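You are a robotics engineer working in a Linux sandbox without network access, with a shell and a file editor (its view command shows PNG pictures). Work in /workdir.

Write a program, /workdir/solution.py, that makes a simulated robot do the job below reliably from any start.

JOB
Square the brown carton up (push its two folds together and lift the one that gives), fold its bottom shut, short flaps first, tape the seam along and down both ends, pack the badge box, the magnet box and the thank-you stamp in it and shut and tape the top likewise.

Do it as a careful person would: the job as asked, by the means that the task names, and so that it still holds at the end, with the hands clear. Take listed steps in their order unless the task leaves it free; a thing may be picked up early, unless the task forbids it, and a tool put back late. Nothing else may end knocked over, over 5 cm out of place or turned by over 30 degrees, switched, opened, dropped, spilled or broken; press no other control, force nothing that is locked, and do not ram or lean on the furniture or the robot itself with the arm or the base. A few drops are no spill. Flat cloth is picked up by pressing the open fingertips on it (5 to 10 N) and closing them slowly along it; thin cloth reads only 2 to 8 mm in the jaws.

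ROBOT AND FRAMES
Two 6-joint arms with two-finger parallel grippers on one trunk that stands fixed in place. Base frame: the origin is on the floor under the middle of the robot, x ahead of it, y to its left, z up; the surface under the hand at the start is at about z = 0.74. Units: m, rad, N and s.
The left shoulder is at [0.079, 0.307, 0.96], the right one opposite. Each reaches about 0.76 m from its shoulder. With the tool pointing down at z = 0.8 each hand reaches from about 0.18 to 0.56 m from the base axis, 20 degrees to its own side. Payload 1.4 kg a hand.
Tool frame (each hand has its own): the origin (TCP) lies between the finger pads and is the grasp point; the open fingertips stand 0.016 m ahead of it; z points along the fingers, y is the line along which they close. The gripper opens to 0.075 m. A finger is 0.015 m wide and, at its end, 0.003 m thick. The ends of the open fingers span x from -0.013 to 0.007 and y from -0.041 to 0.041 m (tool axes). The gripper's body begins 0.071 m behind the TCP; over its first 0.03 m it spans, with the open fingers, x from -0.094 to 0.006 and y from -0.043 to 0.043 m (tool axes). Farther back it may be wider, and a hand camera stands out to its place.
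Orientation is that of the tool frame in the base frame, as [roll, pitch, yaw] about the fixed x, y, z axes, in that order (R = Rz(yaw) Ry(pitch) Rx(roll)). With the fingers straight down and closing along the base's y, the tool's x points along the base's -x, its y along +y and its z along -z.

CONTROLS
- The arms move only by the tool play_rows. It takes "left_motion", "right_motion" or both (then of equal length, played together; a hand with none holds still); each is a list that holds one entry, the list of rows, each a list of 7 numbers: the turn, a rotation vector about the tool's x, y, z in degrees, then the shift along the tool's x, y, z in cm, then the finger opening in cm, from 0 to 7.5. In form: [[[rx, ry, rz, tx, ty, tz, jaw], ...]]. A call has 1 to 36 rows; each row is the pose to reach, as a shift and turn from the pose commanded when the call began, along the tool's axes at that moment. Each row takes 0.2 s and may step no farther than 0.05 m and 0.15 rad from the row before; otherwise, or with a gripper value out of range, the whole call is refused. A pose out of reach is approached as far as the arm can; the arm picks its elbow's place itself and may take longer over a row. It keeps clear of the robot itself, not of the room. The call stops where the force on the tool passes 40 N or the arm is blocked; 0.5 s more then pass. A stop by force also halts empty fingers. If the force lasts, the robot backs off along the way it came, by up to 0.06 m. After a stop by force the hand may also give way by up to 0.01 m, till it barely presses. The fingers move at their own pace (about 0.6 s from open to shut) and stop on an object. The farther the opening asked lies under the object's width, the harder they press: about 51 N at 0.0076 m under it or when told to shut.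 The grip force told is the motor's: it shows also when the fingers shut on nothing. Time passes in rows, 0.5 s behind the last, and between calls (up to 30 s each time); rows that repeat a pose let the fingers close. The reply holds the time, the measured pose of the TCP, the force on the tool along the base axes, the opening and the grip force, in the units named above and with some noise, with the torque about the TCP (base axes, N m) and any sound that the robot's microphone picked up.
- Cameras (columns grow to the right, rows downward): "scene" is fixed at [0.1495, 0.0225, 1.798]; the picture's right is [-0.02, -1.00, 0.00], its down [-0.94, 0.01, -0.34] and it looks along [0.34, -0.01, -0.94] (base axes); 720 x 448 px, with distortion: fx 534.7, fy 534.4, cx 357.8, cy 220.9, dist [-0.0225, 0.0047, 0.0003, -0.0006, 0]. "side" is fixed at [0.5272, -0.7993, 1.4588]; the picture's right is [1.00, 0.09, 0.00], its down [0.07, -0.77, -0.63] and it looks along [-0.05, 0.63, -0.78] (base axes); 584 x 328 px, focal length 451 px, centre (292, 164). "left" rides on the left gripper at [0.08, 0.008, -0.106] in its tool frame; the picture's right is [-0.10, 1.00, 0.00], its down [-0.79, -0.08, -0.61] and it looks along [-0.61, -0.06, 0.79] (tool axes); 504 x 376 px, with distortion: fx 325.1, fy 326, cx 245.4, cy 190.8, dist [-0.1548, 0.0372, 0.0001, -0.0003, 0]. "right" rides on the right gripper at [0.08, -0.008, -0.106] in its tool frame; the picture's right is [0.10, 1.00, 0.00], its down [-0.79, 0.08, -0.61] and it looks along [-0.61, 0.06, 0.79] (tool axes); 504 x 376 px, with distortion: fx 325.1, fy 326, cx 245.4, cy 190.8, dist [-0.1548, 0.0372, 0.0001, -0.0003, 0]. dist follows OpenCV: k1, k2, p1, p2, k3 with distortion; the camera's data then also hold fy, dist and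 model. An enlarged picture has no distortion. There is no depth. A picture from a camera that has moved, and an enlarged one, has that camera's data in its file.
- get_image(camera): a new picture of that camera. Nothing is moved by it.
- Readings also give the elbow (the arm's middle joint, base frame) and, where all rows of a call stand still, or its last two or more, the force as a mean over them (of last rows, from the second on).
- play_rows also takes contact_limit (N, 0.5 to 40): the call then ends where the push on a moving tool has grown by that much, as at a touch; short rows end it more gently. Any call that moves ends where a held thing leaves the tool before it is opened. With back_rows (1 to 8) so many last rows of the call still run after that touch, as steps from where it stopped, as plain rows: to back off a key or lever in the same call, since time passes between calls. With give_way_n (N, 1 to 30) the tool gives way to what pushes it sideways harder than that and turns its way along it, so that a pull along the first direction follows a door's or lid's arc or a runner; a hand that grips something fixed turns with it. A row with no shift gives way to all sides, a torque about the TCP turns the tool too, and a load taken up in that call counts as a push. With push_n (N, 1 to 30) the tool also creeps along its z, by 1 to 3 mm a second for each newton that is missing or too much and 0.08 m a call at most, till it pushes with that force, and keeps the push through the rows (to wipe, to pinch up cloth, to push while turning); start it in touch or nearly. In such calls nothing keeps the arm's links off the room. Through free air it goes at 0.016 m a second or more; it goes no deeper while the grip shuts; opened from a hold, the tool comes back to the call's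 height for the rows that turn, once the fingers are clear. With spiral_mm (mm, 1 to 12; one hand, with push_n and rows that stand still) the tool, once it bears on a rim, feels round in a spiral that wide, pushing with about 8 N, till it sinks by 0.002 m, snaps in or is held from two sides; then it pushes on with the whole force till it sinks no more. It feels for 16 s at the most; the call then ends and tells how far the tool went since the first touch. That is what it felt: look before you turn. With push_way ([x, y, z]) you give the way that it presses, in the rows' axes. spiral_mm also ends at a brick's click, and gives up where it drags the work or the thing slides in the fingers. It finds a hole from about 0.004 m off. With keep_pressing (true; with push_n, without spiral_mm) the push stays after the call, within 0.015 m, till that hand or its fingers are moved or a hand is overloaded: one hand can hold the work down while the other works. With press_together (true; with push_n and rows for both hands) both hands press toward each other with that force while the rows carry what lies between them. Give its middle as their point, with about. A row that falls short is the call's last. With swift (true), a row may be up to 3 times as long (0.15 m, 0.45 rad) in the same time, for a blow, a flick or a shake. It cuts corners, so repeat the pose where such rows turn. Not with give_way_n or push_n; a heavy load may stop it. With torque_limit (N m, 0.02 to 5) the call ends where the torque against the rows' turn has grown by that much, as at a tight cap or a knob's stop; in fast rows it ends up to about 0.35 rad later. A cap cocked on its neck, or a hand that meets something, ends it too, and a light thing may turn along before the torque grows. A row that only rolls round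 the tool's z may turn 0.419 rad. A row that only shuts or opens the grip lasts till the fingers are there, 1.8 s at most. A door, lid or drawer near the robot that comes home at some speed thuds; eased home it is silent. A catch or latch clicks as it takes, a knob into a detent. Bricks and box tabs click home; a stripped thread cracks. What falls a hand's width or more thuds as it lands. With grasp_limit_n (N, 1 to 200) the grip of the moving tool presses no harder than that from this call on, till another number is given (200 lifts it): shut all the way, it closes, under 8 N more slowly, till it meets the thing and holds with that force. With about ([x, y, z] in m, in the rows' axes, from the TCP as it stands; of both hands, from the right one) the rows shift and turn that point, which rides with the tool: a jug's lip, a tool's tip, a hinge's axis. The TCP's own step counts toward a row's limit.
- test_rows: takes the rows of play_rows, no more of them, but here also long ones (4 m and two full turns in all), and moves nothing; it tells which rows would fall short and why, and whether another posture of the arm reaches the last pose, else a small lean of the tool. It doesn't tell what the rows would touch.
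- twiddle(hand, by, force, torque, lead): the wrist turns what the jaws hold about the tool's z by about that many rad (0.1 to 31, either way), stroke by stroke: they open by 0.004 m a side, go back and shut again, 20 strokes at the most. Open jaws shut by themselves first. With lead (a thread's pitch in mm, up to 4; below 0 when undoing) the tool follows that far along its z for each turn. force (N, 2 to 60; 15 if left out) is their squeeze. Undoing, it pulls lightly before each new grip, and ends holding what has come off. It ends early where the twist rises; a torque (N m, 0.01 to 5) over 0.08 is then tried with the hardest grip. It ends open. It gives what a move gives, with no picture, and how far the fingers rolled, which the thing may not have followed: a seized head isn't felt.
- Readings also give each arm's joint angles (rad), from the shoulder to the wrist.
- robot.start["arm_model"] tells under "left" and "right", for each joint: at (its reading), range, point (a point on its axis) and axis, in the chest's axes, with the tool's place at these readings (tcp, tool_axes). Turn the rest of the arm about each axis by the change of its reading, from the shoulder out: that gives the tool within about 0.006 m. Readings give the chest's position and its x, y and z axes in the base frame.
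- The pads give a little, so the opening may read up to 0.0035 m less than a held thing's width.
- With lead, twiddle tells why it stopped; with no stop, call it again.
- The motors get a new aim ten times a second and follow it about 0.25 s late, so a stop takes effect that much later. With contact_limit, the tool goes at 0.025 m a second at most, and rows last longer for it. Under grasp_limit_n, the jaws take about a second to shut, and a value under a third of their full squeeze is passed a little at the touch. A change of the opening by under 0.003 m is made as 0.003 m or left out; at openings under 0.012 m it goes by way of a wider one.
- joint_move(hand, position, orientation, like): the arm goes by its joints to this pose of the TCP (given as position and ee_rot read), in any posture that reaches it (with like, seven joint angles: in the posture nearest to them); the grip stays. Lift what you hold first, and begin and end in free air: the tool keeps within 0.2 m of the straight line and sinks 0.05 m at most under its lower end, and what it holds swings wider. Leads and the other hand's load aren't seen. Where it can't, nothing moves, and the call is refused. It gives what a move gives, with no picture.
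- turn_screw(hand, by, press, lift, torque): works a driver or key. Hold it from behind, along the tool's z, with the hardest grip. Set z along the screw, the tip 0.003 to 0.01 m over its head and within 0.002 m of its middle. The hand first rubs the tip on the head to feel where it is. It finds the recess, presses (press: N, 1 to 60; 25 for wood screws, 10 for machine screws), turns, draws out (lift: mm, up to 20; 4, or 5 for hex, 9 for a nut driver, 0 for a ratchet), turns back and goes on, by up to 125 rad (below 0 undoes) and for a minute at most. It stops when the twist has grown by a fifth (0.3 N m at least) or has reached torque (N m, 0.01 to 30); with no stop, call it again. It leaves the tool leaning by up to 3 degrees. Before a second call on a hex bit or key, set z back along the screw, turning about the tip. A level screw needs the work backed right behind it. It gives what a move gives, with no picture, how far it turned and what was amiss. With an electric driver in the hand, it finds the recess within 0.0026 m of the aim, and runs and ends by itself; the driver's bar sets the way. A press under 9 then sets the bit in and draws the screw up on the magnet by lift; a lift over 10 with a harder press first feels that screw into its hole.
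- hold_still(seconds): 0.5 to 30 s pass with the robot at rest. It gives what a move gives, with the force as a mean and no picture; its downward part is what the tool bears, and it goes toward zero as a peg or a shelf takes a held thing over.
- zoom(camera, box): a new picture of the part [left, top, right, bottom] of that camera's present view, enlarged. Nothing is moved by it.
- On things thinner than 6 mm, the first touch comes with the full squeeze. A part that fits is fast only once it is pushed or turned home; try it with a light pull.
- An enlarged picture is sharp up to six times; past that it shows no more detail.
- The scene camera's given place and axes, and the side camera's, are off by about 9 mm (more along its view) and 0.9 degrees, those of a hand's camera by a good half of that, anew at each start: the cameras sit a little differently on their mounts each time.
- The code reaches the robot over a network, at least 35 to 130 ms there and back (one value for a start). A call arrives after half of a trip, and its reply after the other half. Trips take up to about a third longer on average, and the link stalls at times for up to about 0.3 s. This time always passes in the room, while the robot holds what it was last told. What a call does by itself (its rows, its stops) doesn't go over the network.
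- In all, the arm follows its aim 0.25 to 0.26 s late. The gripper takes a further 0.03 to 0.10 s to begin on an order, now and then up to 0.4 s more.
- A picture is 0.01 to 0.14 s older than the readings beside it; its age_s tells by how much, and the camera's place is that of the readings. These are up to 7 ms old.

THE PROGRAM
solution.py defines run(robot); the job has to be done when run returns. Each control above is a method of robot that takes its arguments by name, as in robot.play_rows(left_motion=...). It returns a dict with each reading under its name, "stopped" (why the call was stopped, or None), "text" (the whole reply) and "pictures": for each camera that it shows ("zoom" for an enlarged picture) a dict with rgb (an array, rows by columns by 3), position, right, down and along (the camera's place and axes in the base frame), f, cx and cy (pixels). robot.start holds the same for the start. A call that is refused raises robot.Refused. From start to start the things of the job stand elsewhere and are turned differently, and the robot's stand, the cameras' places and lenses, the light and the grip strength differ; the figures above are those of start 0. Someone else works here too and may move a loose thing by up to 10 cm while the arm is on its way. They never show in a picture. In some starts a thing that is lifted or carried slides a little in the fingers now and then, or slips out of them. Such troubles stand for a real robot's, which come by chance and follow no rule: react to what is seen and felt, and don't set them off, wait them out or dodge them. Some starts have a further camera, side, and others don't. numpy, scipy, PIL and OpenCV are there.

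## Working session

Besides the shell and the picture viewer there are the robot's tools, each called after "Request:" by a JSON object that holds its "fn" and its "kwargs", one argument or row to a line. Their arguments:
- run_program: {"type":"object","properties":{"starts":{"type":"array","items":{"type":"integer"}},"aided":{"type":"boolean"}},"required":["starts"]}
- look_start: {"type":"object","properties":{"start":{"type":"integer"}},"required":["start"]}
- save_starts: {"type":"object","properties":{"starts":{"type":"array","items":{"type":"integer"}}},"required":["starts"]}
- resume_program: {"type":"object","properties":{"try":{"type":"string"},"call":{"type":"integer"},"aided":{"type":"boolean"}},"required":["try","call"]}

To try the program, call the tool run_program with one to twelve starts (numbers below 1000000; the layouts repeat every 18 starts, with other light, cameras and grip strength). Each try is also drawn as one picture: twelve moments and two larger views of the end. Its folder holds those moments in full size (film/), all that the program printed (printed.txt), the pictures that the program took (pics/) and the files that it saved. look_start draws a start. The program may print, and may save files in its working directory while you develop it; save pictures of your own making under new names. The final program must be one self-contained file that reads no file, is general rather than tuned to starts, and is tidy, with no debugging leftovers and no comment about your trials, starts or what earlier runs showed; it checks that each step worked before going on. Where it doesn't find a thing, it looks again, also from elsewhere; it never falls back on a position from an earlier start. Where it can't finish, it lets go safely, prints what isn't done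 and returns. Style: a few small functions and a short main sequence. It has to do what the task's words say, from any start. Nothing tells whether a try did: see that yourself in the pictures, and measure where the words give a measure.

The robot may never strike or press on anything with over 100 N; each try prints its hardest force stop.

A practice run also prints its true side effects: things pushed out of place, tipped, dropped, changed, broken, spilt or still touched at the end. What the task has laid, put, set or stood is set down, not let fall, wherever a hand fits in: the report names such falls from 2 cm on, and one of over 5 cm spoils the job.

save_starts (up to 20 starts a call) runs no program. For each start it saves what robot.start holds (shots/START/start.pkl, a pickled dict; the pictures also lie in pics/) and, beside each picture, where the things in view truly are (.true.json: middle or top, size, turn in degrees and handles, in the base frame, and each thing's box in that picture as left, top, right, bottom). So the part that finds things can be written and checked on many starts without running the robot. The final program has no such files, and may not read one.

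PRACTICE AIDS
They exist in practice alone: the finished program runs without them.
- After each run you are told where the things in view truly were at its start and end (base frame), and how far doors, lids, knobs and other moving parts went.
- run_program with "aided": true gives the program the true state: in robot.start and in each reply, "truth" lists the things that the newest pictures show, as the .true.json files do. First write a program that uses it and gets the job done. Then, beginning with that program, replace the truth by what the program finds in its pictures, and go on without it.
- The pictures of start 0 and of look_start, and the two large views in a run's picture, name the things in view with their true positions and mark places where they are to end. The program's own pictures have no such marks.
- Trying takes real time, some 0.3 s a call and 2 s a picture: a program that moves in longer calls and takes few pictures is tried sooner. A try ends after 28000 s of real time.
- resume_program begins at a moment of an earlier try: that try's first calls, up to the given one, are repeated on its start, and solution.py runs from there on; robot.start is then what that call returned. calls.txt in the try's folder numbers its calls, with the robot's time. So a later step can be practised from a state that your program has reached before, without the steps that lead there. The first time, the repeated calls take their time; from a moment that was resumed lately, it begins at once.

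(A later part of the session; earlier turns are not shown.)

Request:
{"fn": "run_program", "kwargs": {
  "starts": [102,103,104,105,106,107,108,109,110,111,112,113],
  "aided": true
}}

```text
start 102: the program ran to its end; ended at 1005 s after 624 calls; force stops 0; side effects: none; picture: runs/147_start102/film.png
truly, at the start (base frame, m): brown carton middle [0.426, -0.145, 0.742], turned -75.0 degrees; badge box middle [0.31, 0.206, 0.755], turned 26.0 degrees; brown carton inside top [0.383, -0.156, 0.818], turned -75.0 degrees; magnet box middle [0.451, 0.061, 0.757], turned 89.0 degrees; thank-you stamp middle [0.601, 0.12, 0.752], turned 119.0 degrees; brown carton front bottom flap middle [0.34, -0.168, 0.742], turned to 0.0 degrees (shut 90.0, open 0.0); brown carton left bottom flap middle [0.335, -0.133, 0.748], turned to 0.0 degrees (shut 90.0, open 0.0); brown carton back bottom flap middle [0.378, -0.313, 0.751], turned to 0.0 degrees (shut 90.0, open 0.0); brown carton left wall middle [0.417, -0.111, 0.748], turned to 2.0 degrees (shut 90.0, open 0.0); brown carton back wall middle [0.464, -0.29, 0.751], turned to 178.0 degrees (shut 90.0, open 0.0); brown carton front top flap middle [0.512, -0.123, 0.742], turned to 0.0 degrees (shut 90.0, open 0.0); brown carton left top flap middle [0.5, -0.09, 0.748], turned to 0.0 degrees (shut 90.0, open 0.0); brown carton back top flap middle [0.55, -0.268, 0.751], turned to 0.0 degrees (shut 90.0, open 0.0); teal tape gun middle [0.444, -0.499, 0.769], turned 24.0 degrees
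truly, at the end (base frame, m): brown carton middle [0.357, 0.032, 0.792], turned 20.0 degrees; badge box middle [0.386, -0.01, 0.761], turned 21.0 degrees; brown carton inside top [0.383, -0.041, 0.748], turned 20.0 degrees; magnet box middle [0.406, -0.066, 0.763], turned -160.0 degrees; thank-you stamp middle [0.387, -0.014, 0.788], turned -160.0 degrees; teal tape gun middle [0.443, -0.496, 0.769], turned 25.0 degrees; brown carton left top flap middle [0.316, -0.063, 0.836], turned to 95.4 degrees (shut 90.0, open 0.0); brown carton back top flap middle [0.402, -0.075, 0.843], turned to 90.5 degrees (shut 90.0, open 0.0); brown carton left wall middle [0.281, -0.078, 0.792], turned to 87.4 degrees (shut 90.0, open 0.0); brown carton back wall middle [0.415, -0.111, 0.792], turned to 92.6 degrees (shut 90.0, open 0.0); brown carton front top flap middle [0.37, -0.004, 0.843], turned to 90.4 degrees (shut 90.0, open 0.0); brown carton left bottom flap middle [0.316, -0.063, 0.749], turned to 95.1 degrees (shut 90.0, open 0.0)
truly, parts that move: brown carton front bottom flap turns from 90 (shut) to 0 (open) degrees: 0 at the start, -1.4 to 90.6 on the way, 90 at the end; brown carton left bottom flap turns from 90 (shut) to 0 (open) degrees: 0 at the start, 0 to 168.7 on the way, 95.1 at the end; brown carton back bottom flap turns from 90 (shut) to 0 (open) degrees: 0 at the start, -19.9 to 90.5 on the way, 90 at the end; brown carton left wall turns from 90 (shut) to 0 (open) degrees: 2 at the start, 2 to 135 on the way, 87.4 at the end; brown carton back wall turns from 90 (shut) to 0 (open) degrees: 178 at the start, 45 to 178 on the way, 92.6 at the end; brown carton front top flap turns from 90 (shut) to 0 (open) degrees: 0 at the start, -0.7 to 90.5 on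 the way, 90.4 at the end; brown carton left top flap turns from 90 (shut) to 0 (open) degrees: 0 at the start, 0 to 165.5 on the way, 95.4 at the end; brown carton back top flap turns from 90 (shut) to 0 (open) degrees: 0 at the start, -1.5 to 90.5 on the way, 90.5 at the end
pack: the thank-you stamp is not in the fingers
pack: stopped in row 3 (left hand): the held thing left the tool; the commanded pose is now the measured one
tape: a long flap is not shut

start 103: the program ran to its end; ended at 1187 s after 764 calls; force stops 0; side effects: none; picture: runs/147_start103/film.png
truly, at the start (base frame, m): brown carton middle [0.513, -0.088, 0.742], turned -95.0 degrees; badge box middle [0.316, 0.066, 0.755], turned -110.0 degrees; brown carton inside top [0.469, -0.085, 0.818], turned -95.0 degrees; magnet box middle [0.428, 0.133, 0.757], turned -24.0 degrees; thank-you stamp middle [0.549, 0.076, 0.752], turned 171.0 degrees; brown carton front bottom flap middle [0.425, -0.081, 0.742], turned to 0.0 degrees (shut 90.0, open 0.0); brown carton left bottom flap middle [0.432, -0.046, 0.748], turned to 0.0 degrees (shut 90.0, open 0.0); brown carton back bottom flap middle [0.412, -0.23, 0.751], turned to 0.0 degrees (shut 90.0, open 0.0); brown carton left wall middle [0.516, -0.053, 0.748], turned to 2.0 degrees (shut 90.0, open 0.0); brown carton back wall middle [0.501, -0.238, 0.751], turned to 178.0 degrees (shut 90.0, open 0.0); brown carton left top flap middle [0.601, -0.061, 0.748], turned to 0.0 degrees (shut 90.0, open 0.0); brown carton front top flap middle [0.602, -0.096, 0.742], turned to 0.0 degrees (shut 90.0, open 0.0); brown carton back top flap middle [0.589, -0.245, 0.751], turned to 0.0 degrees (shut 90.0, open 0.0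)
truly, at the end (base frame, m): brown carton middle [0.351, 0.027, 0.792], turned 21.0 degrees; badge box middle [0.376, -0.017, 0.76], turned 22.0 degrees; brown carton inside top [0.378, -0.044, 0.748], turned 21.0 degrees; magnet box middle [0.4, -0.071, 0.763], turned 20.0 degrees; thank-you stamp middle [0.378, -0.015, 0.788], turned -159.0 degrees; teal tape gun middle [0.469, -0.47, 0.769], turned 32.0 degrees; brown carton left top flap middle [0.311, -0.068, 0.833], turned to 98.5 degrees (shut 90.0, open 0.0); brown carton back top flap middle [0.397, -0.078, 0.843], turned to 90.6 degrees (shut 90.0, open 0.0); brown carton back wall middle [0.411, -0.114, 0.792], turned to 92.6 degrees (shut 90.0, open 0.0); brown carton left wall middle [0.276, -0.083, 0.792], turned to 87.4 degrees (shut 90.0, open 0.0); brown carton front top flap middle [0.364, -0.008, 0.843], turned to 90.5 degrees (shut 90.0, open 0.0); brown carton left bottom flap middle [0.311, -0.068, 0.749], turned to 95.5 degrees (shut 90.0, open 0.0)
truly, parts that move: brown carton front bottom flap turns from 90 (shut) to 0 (open) degrees: 0 at the start, -1.5 to 90.6 on the way, 90 at the end; brown carton left bottom flap turns from 90 (shut) to 0 (open) degrees: 0 at the start, 0 to 167.9 on the way, 95.5 at the end; brown carton back bottom flap turns from 90 (shut) to 0 (open) degrees: 0 at the start, -21.7 to 90.6 on the way, 90 at the end; brown carton left wall turns from 90 (shut) to 0 (open) degrees: 2 at the start, 2 to 135 on the way, 87.4 at the end; brown carton back wall turns from 90 (shut) to 0 (open) degrees: 178 at the start, 45 to 178 on the way, 92.6 at the end; brown carton left top flap turns from 90 (shut) to 0 (open) degrees: 0 at the start, 0 to 167 on the way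, 98.5 at the end; brown carton front top flap turns from 90 (shut) to 0 (open) degrees: 0 at the start, -2.4 to 90.5 on the way, 90.5 at the end; brown carton back top flap turns from 90 (shut) to 0 (open) degrees: 0 at the start, -1.9 to 90.6 on the way, 90.6 at the end
clear_table: the badge box is not in the fingers
tape: stopped in row 7 (right hand): the held thing left the tool; the commanded pose is now the measured one
tape: the long flaps do not go down
tape: stopped in row 6 (right hand): the held thing left the tool; the commanded pose is now the measured one
pack: stopped in row 4 (left hand): the held thing left the tool; the commanded pose is now the measured one

start 104: the program ran to its end; ended at 827 s after 499 calls; force stops 0; side effects: none; picture: runs/147_start104/film.png
truly, at the start (base frame, m): badge box middle [0.451, -0.01, 0.755], turned -33.0 degrees; brown carton inside top [0.414, -0.192, 0.818], turned -112.0 degrees; magnet box middle [0.436, 0.163, 0.757], turned 96.0 degrees; thank-you stamp middle [0.701, 0.06, 0.752], turned -178.0 degrees; brown carton front bottom flap middle [0.373, -0.175, 0.742], turned to 0.0 degrees (shut 90.0, open 0.0); brown carton left bottom flap middle [0.39, -0.144, 0.748], turned to 0.0 degrees (shut 90.0, open 0.0); brown carton back bottom flap middle [0.318, -0.314, 0.751], turned to 0.0 degrees (shut 90.0, open 0.0); brown carton left wall middle [0.469, -0.175, 0.748], turned to 2.0 degrees (shut 90.0, open 0.0); brown carton back wall middle [0.4, -0.347, 0.751], turned to 178.0 degrees (shut 90.0, open 0.0); brown carton right wall middle [0.387, -0.38, 0.744], turned to 2.0 degrees (shut 90.0, open 0.0); brown carton left top flap middle [0.548, -0.207, 0.748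], turned to 0.0 degrees (shut 90.0, open 0.0); brown carton front top flap middle [0.538, -0.241, 0.742], turned to 0.0 degrees (shut 90.0, open 0.0); brown carton back top flap middle [0.483, -0.38, 0.751], turned to 0.0 degrees (shut 90.0, open 0.0)
truly, at the end (base frame, m): brown carton middle [0.363, 0.03, 0.792], turned 18.0 degrees; badge box middle [0.384, -0.013, 0.76], turned 21.0 degrees; brown carton inside top [0.387, -0.043, 0.748], turned 18.0 degrees; thank-you stamp middle [0.386, -0.019, 0.788], turned -161.0 degrees; brown carton left top flap middle [0.32, -0.064, 0.835], turned to 96.4 degrees (shut 90.0, open 0.0); brown carton back top flap middle [0.405, -0.078, 0.843], turned to 90.5 degrees (shut 90.0, open 0.0); brown carton back wall middle [0.417, -0.114, 0.792], turned to 92.6 degrees (shut 90.0, open 0.0); brown carton left wall middle [0.284, -0.077, 0.792], turned to 87.4 degrees (shut 90.0, open 0.0); brown carton front top flap middle [0.375, -0.006, 0.843], turned to 90.5 degrees (shut 90.0, open 0.0); brown carton left bottom flap middle [0.32, -0.064, 0.747], turned to 91.6 degrees (shut 90.0, open 0.0)
truly, parts that move: brown carton front bottom flap turns from 90 (shut) to 0 (open) degrees: 0 at the start, -1.4 to 90.5 on the way, 90 at the end; brown carton left bottom flap turns from 90 (shut) to 0 (open) degrees: 0 at the start, -0.2 to 166 on the way, 91.6 at the end; brown carton back bottom flap turns from 90 (shut) to 0 (open) degrees: 0 at the start, -21.4 to 90.4 on the way, 90 at the end; brown carton left wall turns from 90 (shut) to 0 (open) degrees: 2 at the start, 2 to 135 on the way, 87.4 at the end; brown carton back wall turns from 90 (shut) to 0 (open) degrees: 178 at the start, 45 to 178 on the way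, 92.6 at the end; brown carton right wall turns from 90 (shut) to 0 (open) degrees: 2 at the start, 2 to 135 on the way, 87.4 at the end; brown carton left top flap turns from 90 (shut) to 0 (open) degrees: 0 at the start, 0 to 167.5 on the way, 96.4 at the end; brown carton front top flap turns from 90 (shut) to 0 (open) degrees: 0 at the start, -0.6 to 90.5 on the way, 90.5 at the end

start 105: the program ran to its end; ended at 828 s after 531 calls; force stops 0; side effects: none; picture: runs/147_start105/film.png
truly, at the start (base frame, m): brown carton middle [0.33, -0.055, 0.742], turned -84.0 degrees; badge box middle [0.413, 0.148, 0.755], turned 78.0 degrees; brown carton inside top [0.286, -0.06, 0.818], turned -84.0 degrees; magnet box middle [0.611, 0.204, 0.757], turned 142.0 degrees; thank-you stamp middle [0.498, 0.107, 0.752], turned 74.0 degrees; brown carton back wall middle [0.346, -0.204, 0.751], turned to 178.0 degrees (shut 90.0, open 0.0); brown carton front bottom flap middle [0.242, -0.065, 0.742], turned to 0.0 degrees (shut 90.0, open 0.0); brown carton left wall middle [0.326, -0.02, 0.748], turned to 2.0 degrees (shut 90.0, open 0.0); brown carton back bottom flap middle [0.258, -0.214, 0.751], turned to 0.0 degrees (shut 90.0, open 0.0); brown carton left bottom flap middle [0.242, -0.029, 0.748], turned to 0.0 degrees (shut 90.0, open 0.0); brown carton right wall middle [0.35, -0.239, 0.744], turned to 2.0 degrees (shut 90.0, open 0.0); brown carton right bottom flap middle [0.266, -0.248, 0.744], turned to -0.0 degrees (shut 90.0, open 0.0); brown carton front top flap middle [0.418, -0.045, 0.742], turned to 0.0 degrees (shut 90.0, open 0.0); brown carton back top flap middle [0.435, -0.194, 0.751], turned to 0.0 degrees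 (shut 90.0, open 0.0); brown carton left top flap middle [0.411, -0.011, 0.748], turned to 0.0 degrees (shut 90.0, open 0.0); brown carton right top flap middle [0.435, -0.23, 0.744], turned to -0.0 degrees (shut 90.0, open 0.0)
truly, at the end (base frame, m): brown carton middle [0.356, 0.026, 0.792], turned 18.0 degrees; badge box middle [0.38, -0.017, 0.761], turned 22.0 degrees; brown carton inside top [0.38, -0.047, 0.748], turned 18.0 degrees; magnet box middle [0.401, -0.074, 0.763], turned -162.0 degrees; thank-you stamp middle [0.381, -0.02, 0.788], turned 19.0 degrees; teal tape gun middle [0.444, -0.46, 0.769], turned -12.0 degrees; brown carton left top flap middle [0.312, -0.067, 0.835], turned to 96.5 degrees (shut 90.0, open 0.0); brown carton back top flap middle [0.398, -0.082, 0.843], turned to 90.5 degrees (shut 90.0, open 0.0); brown carton back wall middle [0.41, -0.118, 0.792], turned to 92.5 degrees (shut 90.0, open 0.0); brown carton left wall middle [0.277, -0.081, 0.792], turned to 87.5 degrees (shut 90.0, open 0.0); brown carton front top flap middle [0.368, -0.01, 0.843], turned to 90.5 degrees (shut 90.0, open 0.0); brown carton left bottom flap middle [0.312, -0.067, 0.75], turned to 96.0 degrees (shut 90.0, open 0.0)
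truly, parts that move: brown carton back wall turns from 90 (shut) to 0 (open) degrees: 178 at the start, 45 to 178 on the way, 92.5 at the end; brown carton front bottom flap turns from 90 (shut) to 0 (open) degrees: 0 at the start, -1.1 to 90.8 on the way, 90 at the end; brown carton left wall turns from 90 (shut) to 0 (open) degrees: 2 at the start, 2 to 135 on the way, 87.5 at the end; brown carton back bottom flap turns from 90 (shut) to 0 (open) degrees: 0 at the start, -21.5 to 90.8 on the way, 90 at the end; brown carton left bottom flap turns from 90 (shut) to 0 (open) degrees: 0 at the start, 0 to 171.4 on the way, 96 at the end; brown carton right wall turns from 90 (shut) to 0 (open) degrees: 2 at the start, 2 to 135 on the way, 87.5 at the end; brown carton right bottom flap turns from 90 (shut) to 0 (open) degrees: -0 at the start, -0 to 172 on the way, 89.7 at the end; brown carton front top flap turns from 90 (shut) to 0 (open) degrees: 0 at the start, -1 to 90.5 on the way, 90.5 at the end

start 106: the program ran to its end; ended at 810 s after 518 calls; force stops 0; side effects: none; picture: runs/147_start106/film.png
truly, at the start (base frame, m): brown carton middle [0.371, -0.257, 0.742], turned -92.0 degrees; badge box middle [0.366, -0.077, 0.755], turned -15.0 degrees; brown carton inside top [0.326, -0.256, 0.818], turned -92.0 degrees; magnet box middle [0.292, 0.034, 0.757], turned 5.0 degrees; thank-you stamp middle [0.272, -0.065, 0.752], turned -148.0 degrees; brown carton back bottom flap middle [0.276, -0.404, 0.751], turned to 0.0 degrees (shut 90.0, open 0.0); brown carton front bottom flap middle [0.282, -0.254, 0.742], turned to 0.0 degrees (shut 90.0, open 0.0); brown carton back wall middle [0.365, -0.407, 0.751], turned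 to 178.0 degrees (shut 90.0, open 0.0); brown carton left bottom flap middle [0.287, -0.219, 0.748], turned to 0.0 degrees (shut 90.0, open 0.0); brown carton left wall middle [0.372, -0.222, 0.748], turned to 2.0 degrees (shut 90.0, open 0.0); brown carton back top flap middle [0.454, -0.411, 0.751], turned to 0.0 degrees (shut 90.0, open 0.0); brown carton front top flap middle [0.46, -0.261, 0.742], turned to 0.0 degrees (shut 90.0, open 0.0); brown carton left top flap middle [0.457, -0.226, 0.748], turned to 0.0 degrees (shut 90.0, open 0.0); teal tape gun middle [0.385, -0.61, 0.769], turned 9.0 degrees
truly, at the end (base frame, m): brown carton middle [0.362, 0.029, 0.792], turned 20.0 degrees; badge box middle [0.387, -0.013, 0.761], turned 27.0 degrees; brown carton inside top [0.389, -0.042, 0.748], turned 20.0 degrees; magnet box middle [0.412, -0.069, 0.763], turned 20.0 degrees; thank-you stamp middle [0.393, -0.019, 0.788], turned -158.0 degrees; brown carton left top flap middle [0.322, -0.066, 0.835], turned to 96.8 degrees (shut 90.0, open 0.0); brown carton back top flap middle [0.409, -0.076, 0.843], turned to 90.5 degrees (shut 90.0, open 0.0); teal tape gun middle [0.385, -0.611, 0.769], turned 10.0 degrees; brown carton left wall middle [0.287, -0.081, 0.792], turned to 87.4 degrees (shut 90.0, open 0.0); brown carton back wall middle [0.422, -0.112, 0.792], turned to 92.6 degrees (shut 90.0, open 0.0); brown carton front top flap middle [0.376, -0.006, 0.843], turned to 90.5 degrees (shut 90.0, open 0.0); brown carton left bottom flap middle [0.323, -0.066, 0.748], turned to 93.9 degrees (shut 90.0, open 0.0)
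truly, parts that move: brown carton back bottom flap turns from 90 (shut) to 0 (open) degrees: 0 at the start, -22.7 to 90.5 on the way, 90 at the end; brown carton front bottom flap turns from 90 (shut) to 0 (open) degrees: 0 at the start, -1.5 to 90.5 on the way, 90 at the end; brown carton back wall turns from 90 (shut) to 0 (open) degrees: 178 at the start, 45 to 178 on the way, 92.6 at the end; brown carton left bottom flap turns from 90 (shut) to 0 (open) degrees: 0 at the start, -0.3 to 167.7 on the way, 93.9 at the end; brown carton left wall turns from 90 (shut) to 0 (open) degrees: 2 at the start, 2 to 135 on the way, 87.4 at the end; brown carton back top flap turns from 90 (shut) to 0 (open) degrees: 0 at the start, -0.9 to 90.5 on the way, 90.5 at the end; brown carton front top flap turns from 90 (shut) to 0 (open) degrees: 0 at the start, -0.9 to 90.5 on the way, 90.5 at the end; brown carton left top flap turns from 90 (shut) to 0 (open) degrees: 0 at the start, 0 to 166.8 on the way, 96.8 at the end

start 107: the program ran to its end; ended at 912 s after 550 calls; force stops 0; side effects: none; picture: runs/147_start107/film.png
truly, at the start (base frame, m): badge box middle [0.206, 0.041, 0.755], turned -30.0 degrees; brown carton inside top [0.273, -0.254, 0.818], turned -11.0 degrees; magnet box middle [0.327, 0.009, 0.757], turned 89.0 degrees; thank-you stamp middle [0.327, 0.112, 0.752], turned 128.0 degrees; brown carton left top flap middle [0.263, -0.12, 0.748], turned to 0.0 degrees (shut 90.0, open 0.0); brown carton front top flap middle [0.298, -0.123, 0.742], turned to 0.0 degrees (shut 90.0, open 0.0); brown carton left bottom flap middle [0.231, -0.287, 0.748], turned to 0.0 degrees (shut 90.0, open 0.0); brown carton front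 bottom flap middle [0.265, -0.298, 0.742], turned to 0.0 degrees (shut 90.0, open 0.0); brown carton left wall middle [0.247, -0.204, 0.748], turned to 2.0 degrees (shut 90.0, open 0.0); brown carton back bottom flap middle [0.412, -0.326, 0.751], turned to 0.0 degrees (shut 90.0, open 0.0); brown carton back wall middle [0.429, -0.238, 0.751], turned to 178.0 degrees (shut 90.0, open 0.0); brown carton back top flap middle [0.446, -0.151, 0.751], turned to 0.0 degrees (shut 90.0, open 0.0); teal tape gun middle [0.433, -0.545, 0.769], turned -8.0 degrees; leaflet middle [0.68, -0.115, 0.873], turned -94.0 degrees
truly, at the end (base frame, m): brown carton middle [0.367, 0.027, 0.792], turned 21.0 degrees; badge box middle [0.391, -0.018, 0.76], turned 20.0 degrees; brown carton inside top [0.394, -0.044, 0.748], turned 21.0 degrees; magnet box middle [0.416, -0.071, 0.763], turned -158.0 degrees; thank-you stamp middle [0.39, -0.017, 0.788], turned -159.0 degrees; teal tape gun middle [0.432, -0.55, 0.769], turned -6.0 degrees; brown carton left top flap middle [0.328, -0.068, 0.838], turned to 92.1 degrees (shut 90.0, open 0.0); brown carton back top flap middle [0.414, -0.078, 0.843], turned to 90.4 degrees (shut 90.0, open 0.0); brown carton left wall middle [0.293, -0.083, 0.792], turned to 87.4 degrees (shut 90.0, open 0.0); brown carton back wall middle [0.427, -0.114, 0.792], turned to 92.6 degrees (shut 90.0, open 0.0); brown carton front top flap middle [0.38, -0.008, 0.843], turned to 90.4 degrees (shut 90.0, open 0.0)
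truly, parts that move: brown carton left top flap turns from 90 (shut) to 0 (open) degrees: 0 at the start, 0 to 162.7 on the way, 92.1 at the end; brown carton front top flap turns from 90 (shut) to 0 (open) degrees: 0 at the start, -0.9 to 90.4 on the way, 90.4 at the end; brown carton left bottom flap turns from 90 (shut) to 0 (open) degrees: 0 at the start, 0 to 165.4 on the way, 93.1 at the end; brown carton front bottom flap turns from 90 (shut) to 0 (open) degrees: 0 at the start, -1.4 to 90.5 on the way, 90 at the end; brown carton left wall turns from 90 (shut) to 0 (open) degrees: 2 at the start, 2 to 135 on the way, 87.4 at the end; brown carton back bottom flap turns from 90 (shut) to 0 (open) degrees: 0 at the start, -20.8 to 90.5 on the way, 90 at the end; brown carton back wall turns from 90 (shut) to 0 (open) degrees: 178 at the start, 45 to 178 on the way, 92.6 at the end; brown carton back top flap turns from 90 (shut) to 0 (open) degrees: 0 at the start, -1 to 90.4 on the way, 90.4 at the end

start 108: the program ran to its end; ended at 909 s after 562 calls; force stops 0; side effects: none; picture: runs/147_start108/film.png
truly, at the start (base frame, m): brown carton middle [0.447, -0.207, 0.742], turned -91.0 degrees; badge box middle [0.318, 0.043, 0.755], turned 7.0 degrees; brown carton inside top [0.403, -0.206, 0.818], turned -91.0 degrees; magnet box middle [0.606, -0.003, 0.757], turned 60.0 degrees; thank-you stamp middle [0.43, -0.009, 0.752], turned -129.0 degrees; brown carton front bottom flap middle [0.358, -0.206, 0.742], turned to 0.0 degrees (shut 90.0, open 0.0); brown carton left bottom flap middle [0.363, -0.171, 0.748], turned to 0.0 degrees (shut 90.0, open 0.0); brown carton back bottom flap middle [0.356, -0.356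, 0.751], turned to 0.0 degrees (shut 90.0, open 0.0); brown carton right bottom flap middle [0.36, -0.391, 0.744], turned to -0.0 degrees (shut 90.0, open 0.0); brown carton left wall middle [0.448, -0.172, 0.748], turned to 2.0 degrees (shut 90.0, open 0.0); brown carton back wall middle [0.445, -0.357, 0.751], turned to 178.0 degrees (shut 90.0, open 0.0); brown carton right wall middle [0.445, -0.392, 0.744], turned to 2.0 degrees (shut 90.0, open 0.0); brown carton left top flap middle [0.533, -0.173, 0.748], turned to 0.0 degrees (shut 90.0, open 0.0); brown carton front top flap middle [0.536, -0.208, 0.742], turned to 0.0 degrees (shut 90.0, open 0.0); brown carton back top flap middle [0.534, -0.358, 0.751], turned to 0.0 degrees (shut 90.0, open 0.0); teal tape gun middle [0.487, -0.532, 0.769], turned -9.0 degrees
truly, at the end (base frame, m): brown carton middle [0.354, 0.026, 0.792], turned 19.0 degrees; badge box middle [0.38, -0.017, 0.761], turned 21.0 degrees; brown carton inside top [0.378, -0.046, 0.748], turned 19.0 degrees; magnet box middle [0.4, -0.074, 0.763], turned 20.0 degrees; thank-you stamp middle [0.38, -0.023, 0.788], turned -161.0 degrees; brown carton left top flap middle [0.311, -0.068, 0.835], turned to 96.0 degrees (shut 90.0, open 0.0); brown carton back top flap middle [0.397, -0.081, 0.843], turned to 90.6 degrees (shut 90.0, open 0.0); brown carton back wall middle [0.409, -0.117, 0.792], turned to 92.6 degrees (shut 90.0, open 0.0); brown carton left wall middle [0.276, -0.081, 0.792], turned to 87.4 degrees (shut 90.0, open 0.0); teal tape gun middle [0.493, -0.541, 0.769], turned -7.0 degrees; brown carton front top flap middle [0.366, -0.01, 0.843], turned to 90.5 degrees (shut 90.0, open 0.0); brown carton left bottom flap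 middle [0.311, -0.068, 0.749], turned to 94.8 degrees (shut 90.0, open 0.0)
truly, parts that move: brown carton front bottom flap turns from 90 (shut) to 0 (open) degrees: 0 at the start, -1.4 to 90.6 on the way, 90 at the end; brown carton left bottom flap turns from 90 (shut) to 0 (open) degrees: 0 at the start, 0 to 164.8 on the way, 94.8 at the end; brown carton back bottom flap turns from 90 (shut) to 0 (open) degrees: 0 at the start, -20.8 to 90.5 on the way, 90 at the end; brown carton right bottom flap turns from 90 (shut) to 0 (open) degrees: -0 at the start, -0 to 165.6 on the way, 89.7 at the end; brown carton left wall turns from 90 (shut) to 0 (open) degrees: 2 at the start, 2 to 135 on the way, 87.4 at the end; brown carton back wall turns from 90 (shut) to 0 (open) degrees: 178 at the start, 45 to 178 on the way, 92.6 at the end; brown carton right wall turns from 90 (shut) to 0 (open) degrees: 2 at the start, 2 to 135 on the way, 87.4 at the end; brown carton left top flap turns from 90 (shut) to 0 (open) degrees: 0 at the start, 0 to 162.4 on the way, 96 at the end
pack: the magnet box is not in the fingers

start 109: the program ran to its end; ended at 790 s after 499 calls; force stops 0; side effects: none; picture: runs/147_start109/film.png
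truly, at the start (base frame, m): brown carton middle [0.357, -0.127, 0.742], turned -89.0 degrees; badge box middle [0.262, 0.081, 0.755], turned 151.0 degrees; brown carton inside top [0.312, -0.127, 0.818], turned -89.0 degrees; magnet box middle [0.373, 0.115, 0.757], turned -135.0 degrees; thank-you stamp middle [0.578, -0.041, 0.752], turned -154.0 degrees; brown carton back bottom flap middle [0.269, -0.277, 0.751], turned to 0.0 degrees (shut 90.0, open 0.0); brown carton back wall middle [0.358, -0.277, 0.751], turned to 178.0 degrees (shut 90.0, open 0.0); brown carton right bottom flap middle [0.274, -0.313, 0.744], turned to -0.0 degrees (shut 90.0, open 0.0); brown carton right wall middle [0.358, -0.312, 0.744], turned to 2.0 degrees (shut 90.0, open 0.0); brown carton front bottom flap middle [0.268, -0.128, 0.742], turned to 0.0 degrees (shut 90.0, open 0.0); brown carton back top flap middle [0.447, -0.276, 0.751], turned to 0.0 degrees (shut 90.0, open 0.0); brown carton left bottom flap middle [0.271, -0.092, 0.748], turned to 0.0 degrees (shut 90.0, open 0.0); brown carton left wall middle [0.356, -0.092, 0.748], turned to 2.0 degrees (shut 90.0, open 0.0); brown carton front top flap middle [0.445, -0.126, 0.742], turned to 0.0 degrees (shut 90.0, open 0.0); brown carton left top flap middle [0.441, -0.091, 0.748], turned to 0.0 degrees (shut 90.0, open 0.0); teal tape gun middle [0.479, -0.595, 0.769], turned 20.0 degrees
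truly, at the end (base frame, m): brown carton middle [0.358, 0.033, 0.792], turned 21.0 degrees; badge box middle [0.387, -0.009, 0.761], turned -158.0 degrees; brown carton inside top [0.385, -0.039, 0.748], turned 21.0 degrees; magnet box middle [0.408, -0.065, 0.763], turned -158.0 degrees; thank-you stamp middle [0.389, -0.011, 0.788], turned -157.0 degrees; brown carton left top flap middle [0.319, -0.063, 0.835], turned to 96.3 degrees (shut 90.0, open 0.0); brown carton back top flap middle [0.405, -0.072, 0.843], turned to 90.5 degrees (shut 90.0, open 0.0); brown carton left wall middle [0.284, -0.078, 0.792], turned to 87.4 degrees (shut 90.0, open 0.0); brown carton back wall middle [0.419, -0.108, 0.792], turned to 92.6 degrees (shut 90.0, open 0.0); teal tape gun middle [0.479, -0.602, 0.769], turned 19.0 degrees; brown carton front top flap middle [0.372, -0.003, 0.843], turned to 90.5 degrees (shut 90.0, open 0.0)
truly, parts that move: brown carton back bottom flap turns from 90 (shut) to 0 (open) degrees: 0 at the start, -20.2 to 90.4 on the way, 90 at the end; brown carton back wall turns from 90 (shut) to 0 (open) degrees: 178 at the start, 45 to 178 on the way, 92.6 at the end; brown carton right bottom flap turns from 90 (shut) to 0 (open) degrees: -0 at the start, -0 to 163.5 on the way, 89.7 at the end; brown carton right wall turns from 90 (shut) to 0 (open) degrees: 2 at the start, 2 to 135 on the way, 87.4 at the end; brown carton front bottom flap turns from 90 (shut) to 0 (open) degrees: 0 at the start, -1.5 to 90.4 on the way, 90 at the end; brown carton back top flap turns from 90 (shut) to 0 (open) degrees: 0 at the start, -2.1 to 90.5 on the way, 90.5 at the end; brown carton left bottom flap turns from 90 (shut) to 0 (open) degrees: 0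 at the start, 0 to 167.2 on the way, 91.1 at the end; brown carton left wall turns from 90 (shut) to 0 (open) degrees: 2 at the start, 2 to 135 on the way, 87.4 at the end

start 110: the program ran to its end; ended at 1216 s after 721 calls; force stops 0; side effects: none; picture: runs/147_start110/film.png
truly, at the start (base frame, m): brown carton middle [0.365, -0.061, 0.742], turned -92.0 degrees; badge box middle [0.228, 0.263, 0.755], turned -136.0 degrees; brown carton inside top [0.321, -0.06, 0.818], turned -92.0 degrees; magnet box middle [0.398, 0.149, 0.757], turned -85.0 degrees; thank-you stamp middle [0.436, 0.236, 0.752], turned -2.0 degrees; brown carton front bottom flap middle [0.276, -0.058, 0.742], turned to 0.0 degrees (shut 90.0, open 0.0); brown carton left bottom flap middle [0.282, -0.023, 0.748], turned to 0.0 degrees (shut 90.0, open 0.0); brown carton left wall middle [0.366, -0.026, 0.748], turned to 2.0 degrees (shut 90.0, open 0.0); brown carton back bottom flap middle [0.271, -0.208, 0.751], turned to 0.0 degrees (shut 90.0, open 0.0); brown carton back wall middle [0.36, -0.211, 0.751], turned to 178.0 degrees (shut 90.0, open 0.0); brown carton left top flap middle [0.451, -0.029, 0.748], turned to 0.0 degrees (shut 90.0, open 0.0); brown carton front top flap middle [0.454, -0.065, 0.742], turned to 0.0 degrees (shut 90.0, open 0.0); brown carton back top flap middle [0.448, -0.214, 0.751], turned to 0.0 degrees (shut 90.0, open 0.0); leaflet middle [0.718, -0.132, 0.873], turned -77.0 degrees
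truly, at the end (base frame, m): brown carton middle [0.352, 0.025, 0.792], turned 20.0 degrees; badge box middle [0.378, -0.016, 0.761], turned -154.0 degrees; brown carton inside top [0.378, -0.047, 0.748], turned 20.0 degrees; magnet box middle [0.4, -0.072, 0.763], turned 20.0 degrees; thank-you stamp middle [0.383, -0.02, 0.788], turned 20.0 degrees; teal tape gun middle [0.452, -0.494, 0.769], turned 13.0 degrees; brown carton left top flap middle [0.311, -0.069, 0.835], turned to 96.3 degrees (shut 90.0, open 0.0); brown carton back top flap middle [0.397, -0.081, 0.843], turned to 90.5 degrees (shut 90.0, open 0.0); brown carton left wall middle [0.276, -0.084, 0.792], turned to 87.4 degrees (shut 90.0, open 0.0); brown carton back wall middle [0.41, -0.117, 0.792], turned to 92.6 degrees (shut 90.0, open 0.0); brown carton front top flap middle [0.365, -0.011, 0.843], turned to 90.5 degrees (shut 90.0, open 0.0); brown carton left bottom flap middle [0.311, -0.069, 0.749], turned to 95.3 degrees (shut 90.0, open 0.0)
truly, parts that move: brown carton front bottom flap turns from 90 (shut) to 0 (open) degrees: 0 at the start, -1.4 to 90.6 on the way, 90 at the end; brown carton left bottom flap turns from 90 (shut) to 0 (open) degrees: 0 at the start, 0 to 166 on the way, 95.3 at the end; brown carton left wall turns from 90 (shut) to 0 (open) degrees: 2 at the start, 2 to 135 on the way, 87.4 at the end; brown carton back bottom flap turns from 90 (shut) to 0 (open) degrees: 0 at the start, -22.2 to 90.6 on the way, 90 at the end; brown carton back wall turns from 90 (shut) to 0 (open) degrees: 178 at the start, 45 to 178 on the way, 92.6 at the end; brown carton left top flap turns from 90 (shut) to 0 (open) degrees: 0 at the start, 0 to 165.9 on the way,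 96.3 at the end; brown carton front top flap turns from 90 (shut) to 0 (open) degrees: 0 at the start, -2.5 to 90.5 on the way, 90.5 at the end; brown carton back top flap turns from 90 (shut) to 0 (open) degrees: 0 at the start, -1 to 90.5 on the way, 90.5 at the end
tape: stopped in row 5 (right hand): the held thing left the tool; the commanded pose is now the measured one
tape: stopped in row 9 (right hand): the held thing left the tool; the commanded pose is now the measured one

start 111: the program ran to its end; ended at 842 s after 545 calls; force stops 0; side effects: none; picture: runs/147_start111/film.png
truly, at the start (base frame, m): brown carton middle [0.398, -0.196, 0.742], turned -87.0 degrees; badge box middle [0.222, -0.019, 0.755], turned 176.0 degrees; brown carton inside top [0.354, -0.199, 0.818], turned -87.0 degrees; magnet box middle [0.536, -0.042, 0.757], turned -45.0 degrees; thank-you stamp middle [0.417, 0.077, 0.752], turned -50.0 degrees; brown carton front bottom flap middle [0.309, -0.202, 0.742], turned to 0.0 degrees (shut 90.0, open 0.0); brown carton left bottom flap middle [0.311, -0.166, 0.748], turned to 0.0 degrees (shut 90.0, open 0.0); brown carton left wall middle [0.396, -0.161, 0.748], turned to 2.0 degrees (shut 90.0, open 0.0); brown carton back bottom flap middle [0.318, -0.351, 0.751], turned to 0.0 degrees (shut 90.0, open 0.0); brown carton back wall middle [0.407, -0.346, 0.751], turned to 178.0 degrees (shut 90.0, open 0.0); brown carton left top flap middle [0.481, -0.156, 0.748], turned to 0.0 degrees (shut 90.0, open 0.0); brown carton front top flap middle [0.487, -0.191, 0.742], turned to 0.0 degrees (shut 90.0, open 0.0); brown carton back top flap middle [0.496, -0.341, 0.751], turned to 0.0 degrees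 (shut 90.0, open 0.0); leaflet middle [0.642, -0.381, 0.873], turned -87.0 degrees; teal tape gun middle [0.329, -0.584, 0.769], turned 15.0 degrees
truly, at the end (base frame, m): brown carton middle [0.358, 0.027, 0.792], turned 19.0 degrees; badge box middle [0.386, -0.018, 0.761], turned -160.0 degrees; brown carton inside top [0.383, -0.046, 0.748], turned 19.0 degrees; magnet box middle [0.403, -0.076, 0.765], turned 19.0 degrees; thank-you stamp middle [0.387, -0.024, 0.788], turned 19.0 degrees; teal tape gun middle [0.327, -0.597, 0.769], turned 15.0 degrees; brown carton left top flap middle [0.316, -0.067, 0.836], turned to 95.4 degrees (shut 90.0, open 0.0); brown carton back top flap middle [0.401, -0.081, 0.843], turned to 90.5 degrees (shut 90.0, open 0.0); brown carton back wall middle [0.414, -0.117, 0.792], turned to 92.6 degrees (shut 90.0, open 0.0); brown carton left wall middle [0.28, -0.081, 0.792], turned to 87.4 degrees (shut 90.0, open 0.0); leaflet middle [0.642, -0.381, 0.873], turned -87.0 degrees; brown carton front top flap middle [0.371, -0.01, 0.843], turned to 90.4 degrees (shut 90.0, open 0.0); brown carton left bottom flap middle [0.316, -0.067, 0.745], turned to 89.7 degrees (shut 90.0, open 0.0)
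truly, parts that move: brown carton front bottom flap turns from 90 (shut) to 0 (open) degrees: 0 at the start, -1.5 to 90.4 on the way, 90 at the end; brown carton left bottom flap turns from 90 (shut) to 0 (open) degrees: 0 at the start, 0 to 164.3 on the way, 89.7 at the end; brown carton left wall turns from 90 (shut) to 0 (open) degrees: 2 at the start, 2 to 135 on the way, 87.4 at the end; brown carton back bottom flap turns from 90 (shut) to 0 (open) degrees: 0 at the start, -22.6 to 90.4 on the way, 90 at the end; brown carton back wall turns from 90 (shut) to 0 (open) degrees: 178 at the start, 45 to 178 on the way, 92.6 at the end; brown carton left top flap turns from 90 (shut) to 0 (open) degrees: 0 at the start, 0 to 164.8 on the way, 95.4 at the end; brown carton front top flap turns from 90 (shut) to 0 (open) degrees: 0 at the start, -1 to 90.5 on the way, 90.4 at the end; brown carton back top flap turns from 90 (shut) to 0 (open) degrees: 0 at the start, -1 to 90.5 on the way, 90.5 at the end

start 112: the program ran to its end; ended at 804 s after 507 calls; force stops 0; side effects: none; picture: runs/147_start112/film.png
truly, at the start (base frame, m): brown carton middle [0.392, -0.045, 0.742], turned -72.0 degrees; badge box middle [0.528, 0.114, 0.755], turned -4.0 degrees; brown carton inside top [0.35, -0.058, 0.818], turned -72.0 degrees; magnet box middle [0.347, 0.152, 0.757], turned -2.0 degrees; thank-you stamp middle [0.393, 0.279, 0.752], turned 84.0 degrees; brown carton front bottom flap middle [0.307, -0.072, 0.742], turned to 0.0 degrees (shut 90.0, open 0.0); brown carton left bottom flap middle [0.3, -0.037, 0.748], turned to 0.0 degrees (shut 90.0, open 0.0); brown carton left wall middle [0.381, -0.011, 0.748], turned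 to 2.0 degrees (shut 90.0, open 0.0); brown carton back bottom flap middle [0.353, -0.215, 0.751], turned to 0.0 degrees (shut 90.0, open 0.0); brown carton back wall middle [0.438, -0.188, 0.751], turned to 178.0 degrees (shut 90.0, open 0.0); brown carton left top flap middle [0.462, 0.015, 0.748], turned to 0.0 degrees (shut 90.0, open 0.0); brown carton front top flap middle [0.477, -0.018, 0.742], turned to 0.0 degrees (shut 90.0, open 0.0); brown carton back top flap middle [0.522, -0.16, 0.751], turned to 0.0 degrees (shut 90.0, open 0.0); teal tape gun middle [0.397, -0.436, 0.769], turned 2.0 degrees; leaflet middle [0.705, -0.039, 0.873], turned -91.0 degrees
truly, at the end (base frame, m): brown carton middle [0.37, 0.034, 0.792], turned 20.0 degrees; brown carton inside top [0.395, -0.038, 0.748], turned 20.0 degrees; teal tape gun middle [0.399, -0.445, 0.769], turned 4.0 degrees; brown carton left top flap middle [0.328, -0.061, 0.836], turned to 95.2 degrees (shut 90.0, open 0.0); brown carton back top flap middle [0.414, -0.073, 0.843], turned to 90.5 degrees (shut 90.0, open 0.0); brown carton left wall middle [0.293, -0.075, 0.792], turned to 87.4 degrees (shut 90.0, open 0.0); brown carton back wall middle [0.427, -0.109, 0.792], turned to 92.6 degrees (shut 90.0, open 0.0); brown carton front top flap middle [0.382, -0.002, 0.843], turned to 90.4 degrees (shut 90.0, open 0.0)
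truly, parts that move: brown carton front bottom flap turns from 90 (shut) to 0 (open) degrees: 0 at the start, -0.9 to 90.6 on the way, 90 at the end; brown carton left bottom flap turns from 90 (shut) to 0 (open) degrees: 0 at the start, 0 to 166.4 on the way, 92.6 at the end; brown carton left wall turns from 90 (shut) to 0 (open) degrees: 2 at the start, 2 to 135 on the way, 87.4 at the end; brown carton back bottom flap turns from 90 (shut) to 0 (open) degrees: 0 at the start, -21.1 to 90.5 on the way, 90 at the end; brown carton back wall turns from 90 (shut) to 0 (open) degrees: 178 at the start, 45 to 178 on the way, 92.6 at the end; brown carton left top flap turns from 90 (shut) to 0 (open) degrees: 0 at the start, 0 to 163.2 on the way, 95.2 at the end; brown carton front top flap turns from 90 (shut) to 0 (open) degrees: 0 at the start, -1 to 90.4 on the way, 90.4 at the end; brown carton back top flap turns from 90 (shut) to 0 (open) degrees: 0 at the start, -1 to 90.5 on the way, 90.5 at the end
clear_table: stopped in row 3 (left hand): the held thing left the tool; the commanded pose is now the measured one

start 113: the program ran to its end; ended at 320 s after 213 calls; force stops 0; side effects: none; picture: runs/147_start113/film.png
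truly, at the start (base frame, m): badge box middle [0.568, 0.063, 0.755], turned -179.0 degrees; brown carton inside top [0.39, -0.209, 0.818], turned -117.0 degrees; magnet box middle [0.428, 0.013, 0.757], turned 23.0 degrees; thank-you stamp middle [0.595, -0.097, 0.752], turned -149.0 degrees; brown carton back bottom flap middle [0.283, -0.323, 0.751], turned to 0.0 degrees (shut 90.0, open 0.0); brown carton right bottom flap middle [0.27, -0.356, 0.744], turned to -0.0 degrees (shut 90.0, open 0.0); brown carton front bottom flap middle [0.35, -0.189, 0.742], turned to 0.0 degrees (shut 90.0, open 0.0); brown carton back wall middle [0.362, -0.363, 0.751], turned to 178.0 degrees (shut 90.0, open 0.0); brown carton left bottom flap middle [0.37, -0.16, 0.748], turned to 0.0 degrees (shut 90.0, open 0.0); brown carton right wall middle [0.346, -0.395, 0.744], turned to 2.0 degrees (shut 90.0, open 0.0); brown carton left wall middle [0.446, -0.198, 0.748], turned to 2.0 degrees (shut 90.0, open 0.0); brown carton back top flap middle [0.441, -0.403, 0.751], turned to 0.0 degrees (shut 90.0, open 0.0); brown carton right top flap middle [0.421, -0.433, 0.744], turned to -0.0 degrees (shut 90.0, open 0.0); brown carton front top flap middle [0.509, -0.27, 0.742], turned to 0.0 degrees (shut 90.0, open 0.0); brown carton left top flap middle [0.521, -0.237, 0.748], turned to 0.0 degrees (shut 90.0, open 0.0)
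truly, at the end (base frame, m): brown carton middle [0.335, 0.046, 0.866], turned -162.0 degrees; badge box middle [0.412, 0.331, 0.755], turned -179.0 degrees; brown carton inside top [0.359, -0.027, 0.911], turned -162.0 degrees; magnet box middle [0.29, 0.333, 0.757], turned 0.0 degrees; thank-you stamp middle [0.53, 0.318, 0.752], turned 180.0 degrees; brown carton back bottom flap middle [0.383, -0.103, 0.955], turned to -3.9 degrees (shut 90.0, open 0.0); brown carton right bottom flap middle [0.252, -0.062, 0.951], turned to -0.0 degrees (shut 90.0, open 0.0); brown carton front bottom flap middle [0.335, 0.046, 0.955], turned to 0.0 degrees (shut 90.0, open 0.0); brown carton back wall middle [0.382, -0.1, 0.866], turned to 90.4 degrees (shut 90.0, open 0.0); brown carton right wall middle [0.252, -0.062, 0.866], turned to 89.6 degrees (shut 90.0, open 0.0); brown carton back top flap middle [0.382, -0.1, 0.778], turned to 0.4 degrees (shut 90.0, open 0.0); brown carton right top flap middle [0.252, -0.062, 0.782], turned to -0.0 degrees (shut 90.0, open 0.0); brown carton left bottom flap middle [0.465, 0.007, 0.951], turned to 0.0 degrees (shut 90.0, open 0.0); brown carton front top flap middle [0.336, 0.045, 0.778], turned to 1.3 degrees (shut 90.0, open 0.0)
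truly, parts that move: brown carton back bottom flap turns from 90 (shut) to 0 (open) degrees: 0 at the start, -19.2 to 0 on the way, -3.9 at the end; brown carton right bottom flap turns from 90 (shut) to 0 (open) degrees: -0 at the start, -0 to -0 on the way, -0 at the end; brown carton front bottom flap turns from 90 (shut) to 0 (open) degrees: 0 at the start, 0 to 0.1 on the way, 0 at the end; brown carton back wall turns from 90 (shut) to 0 (open) degrees: 178 at the start, 45 to 178 on the way, 90.4 at the end; brown carton left bottom flap turns from 90 (shut) to 0 (open) degrees: 0 at the start, 0 to 0 on the way, 0 at the end; brown carton right wall turns from 90 (shut) to 0 (open) degrees: 2 at the start, 2 to 135 on the way, 89.6 at the end; brown carton left wall turns from 90 (shut) to 0 (open) degrees: 2 at the start, 2 to 135 on the way, 89.6 at the end; brown carton back top flap turns from 90 (shut) to 0 (open) degrees: 0 at the start, 0 to 0.4 on the way, 0.4 at the end
clear_table: the badge box is not in the fingers
clear_table: the thank-you stamp is not in the fingers
stand: the carton does not stand as it should
stand: the carton does not stand as it should
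stand: the carton does not stand as it should
stand: the carton does not stand as it should
stand: the carton does not stand as it should
stand: the carton does not stand as it should
stand: the carton does not stand as it should
```

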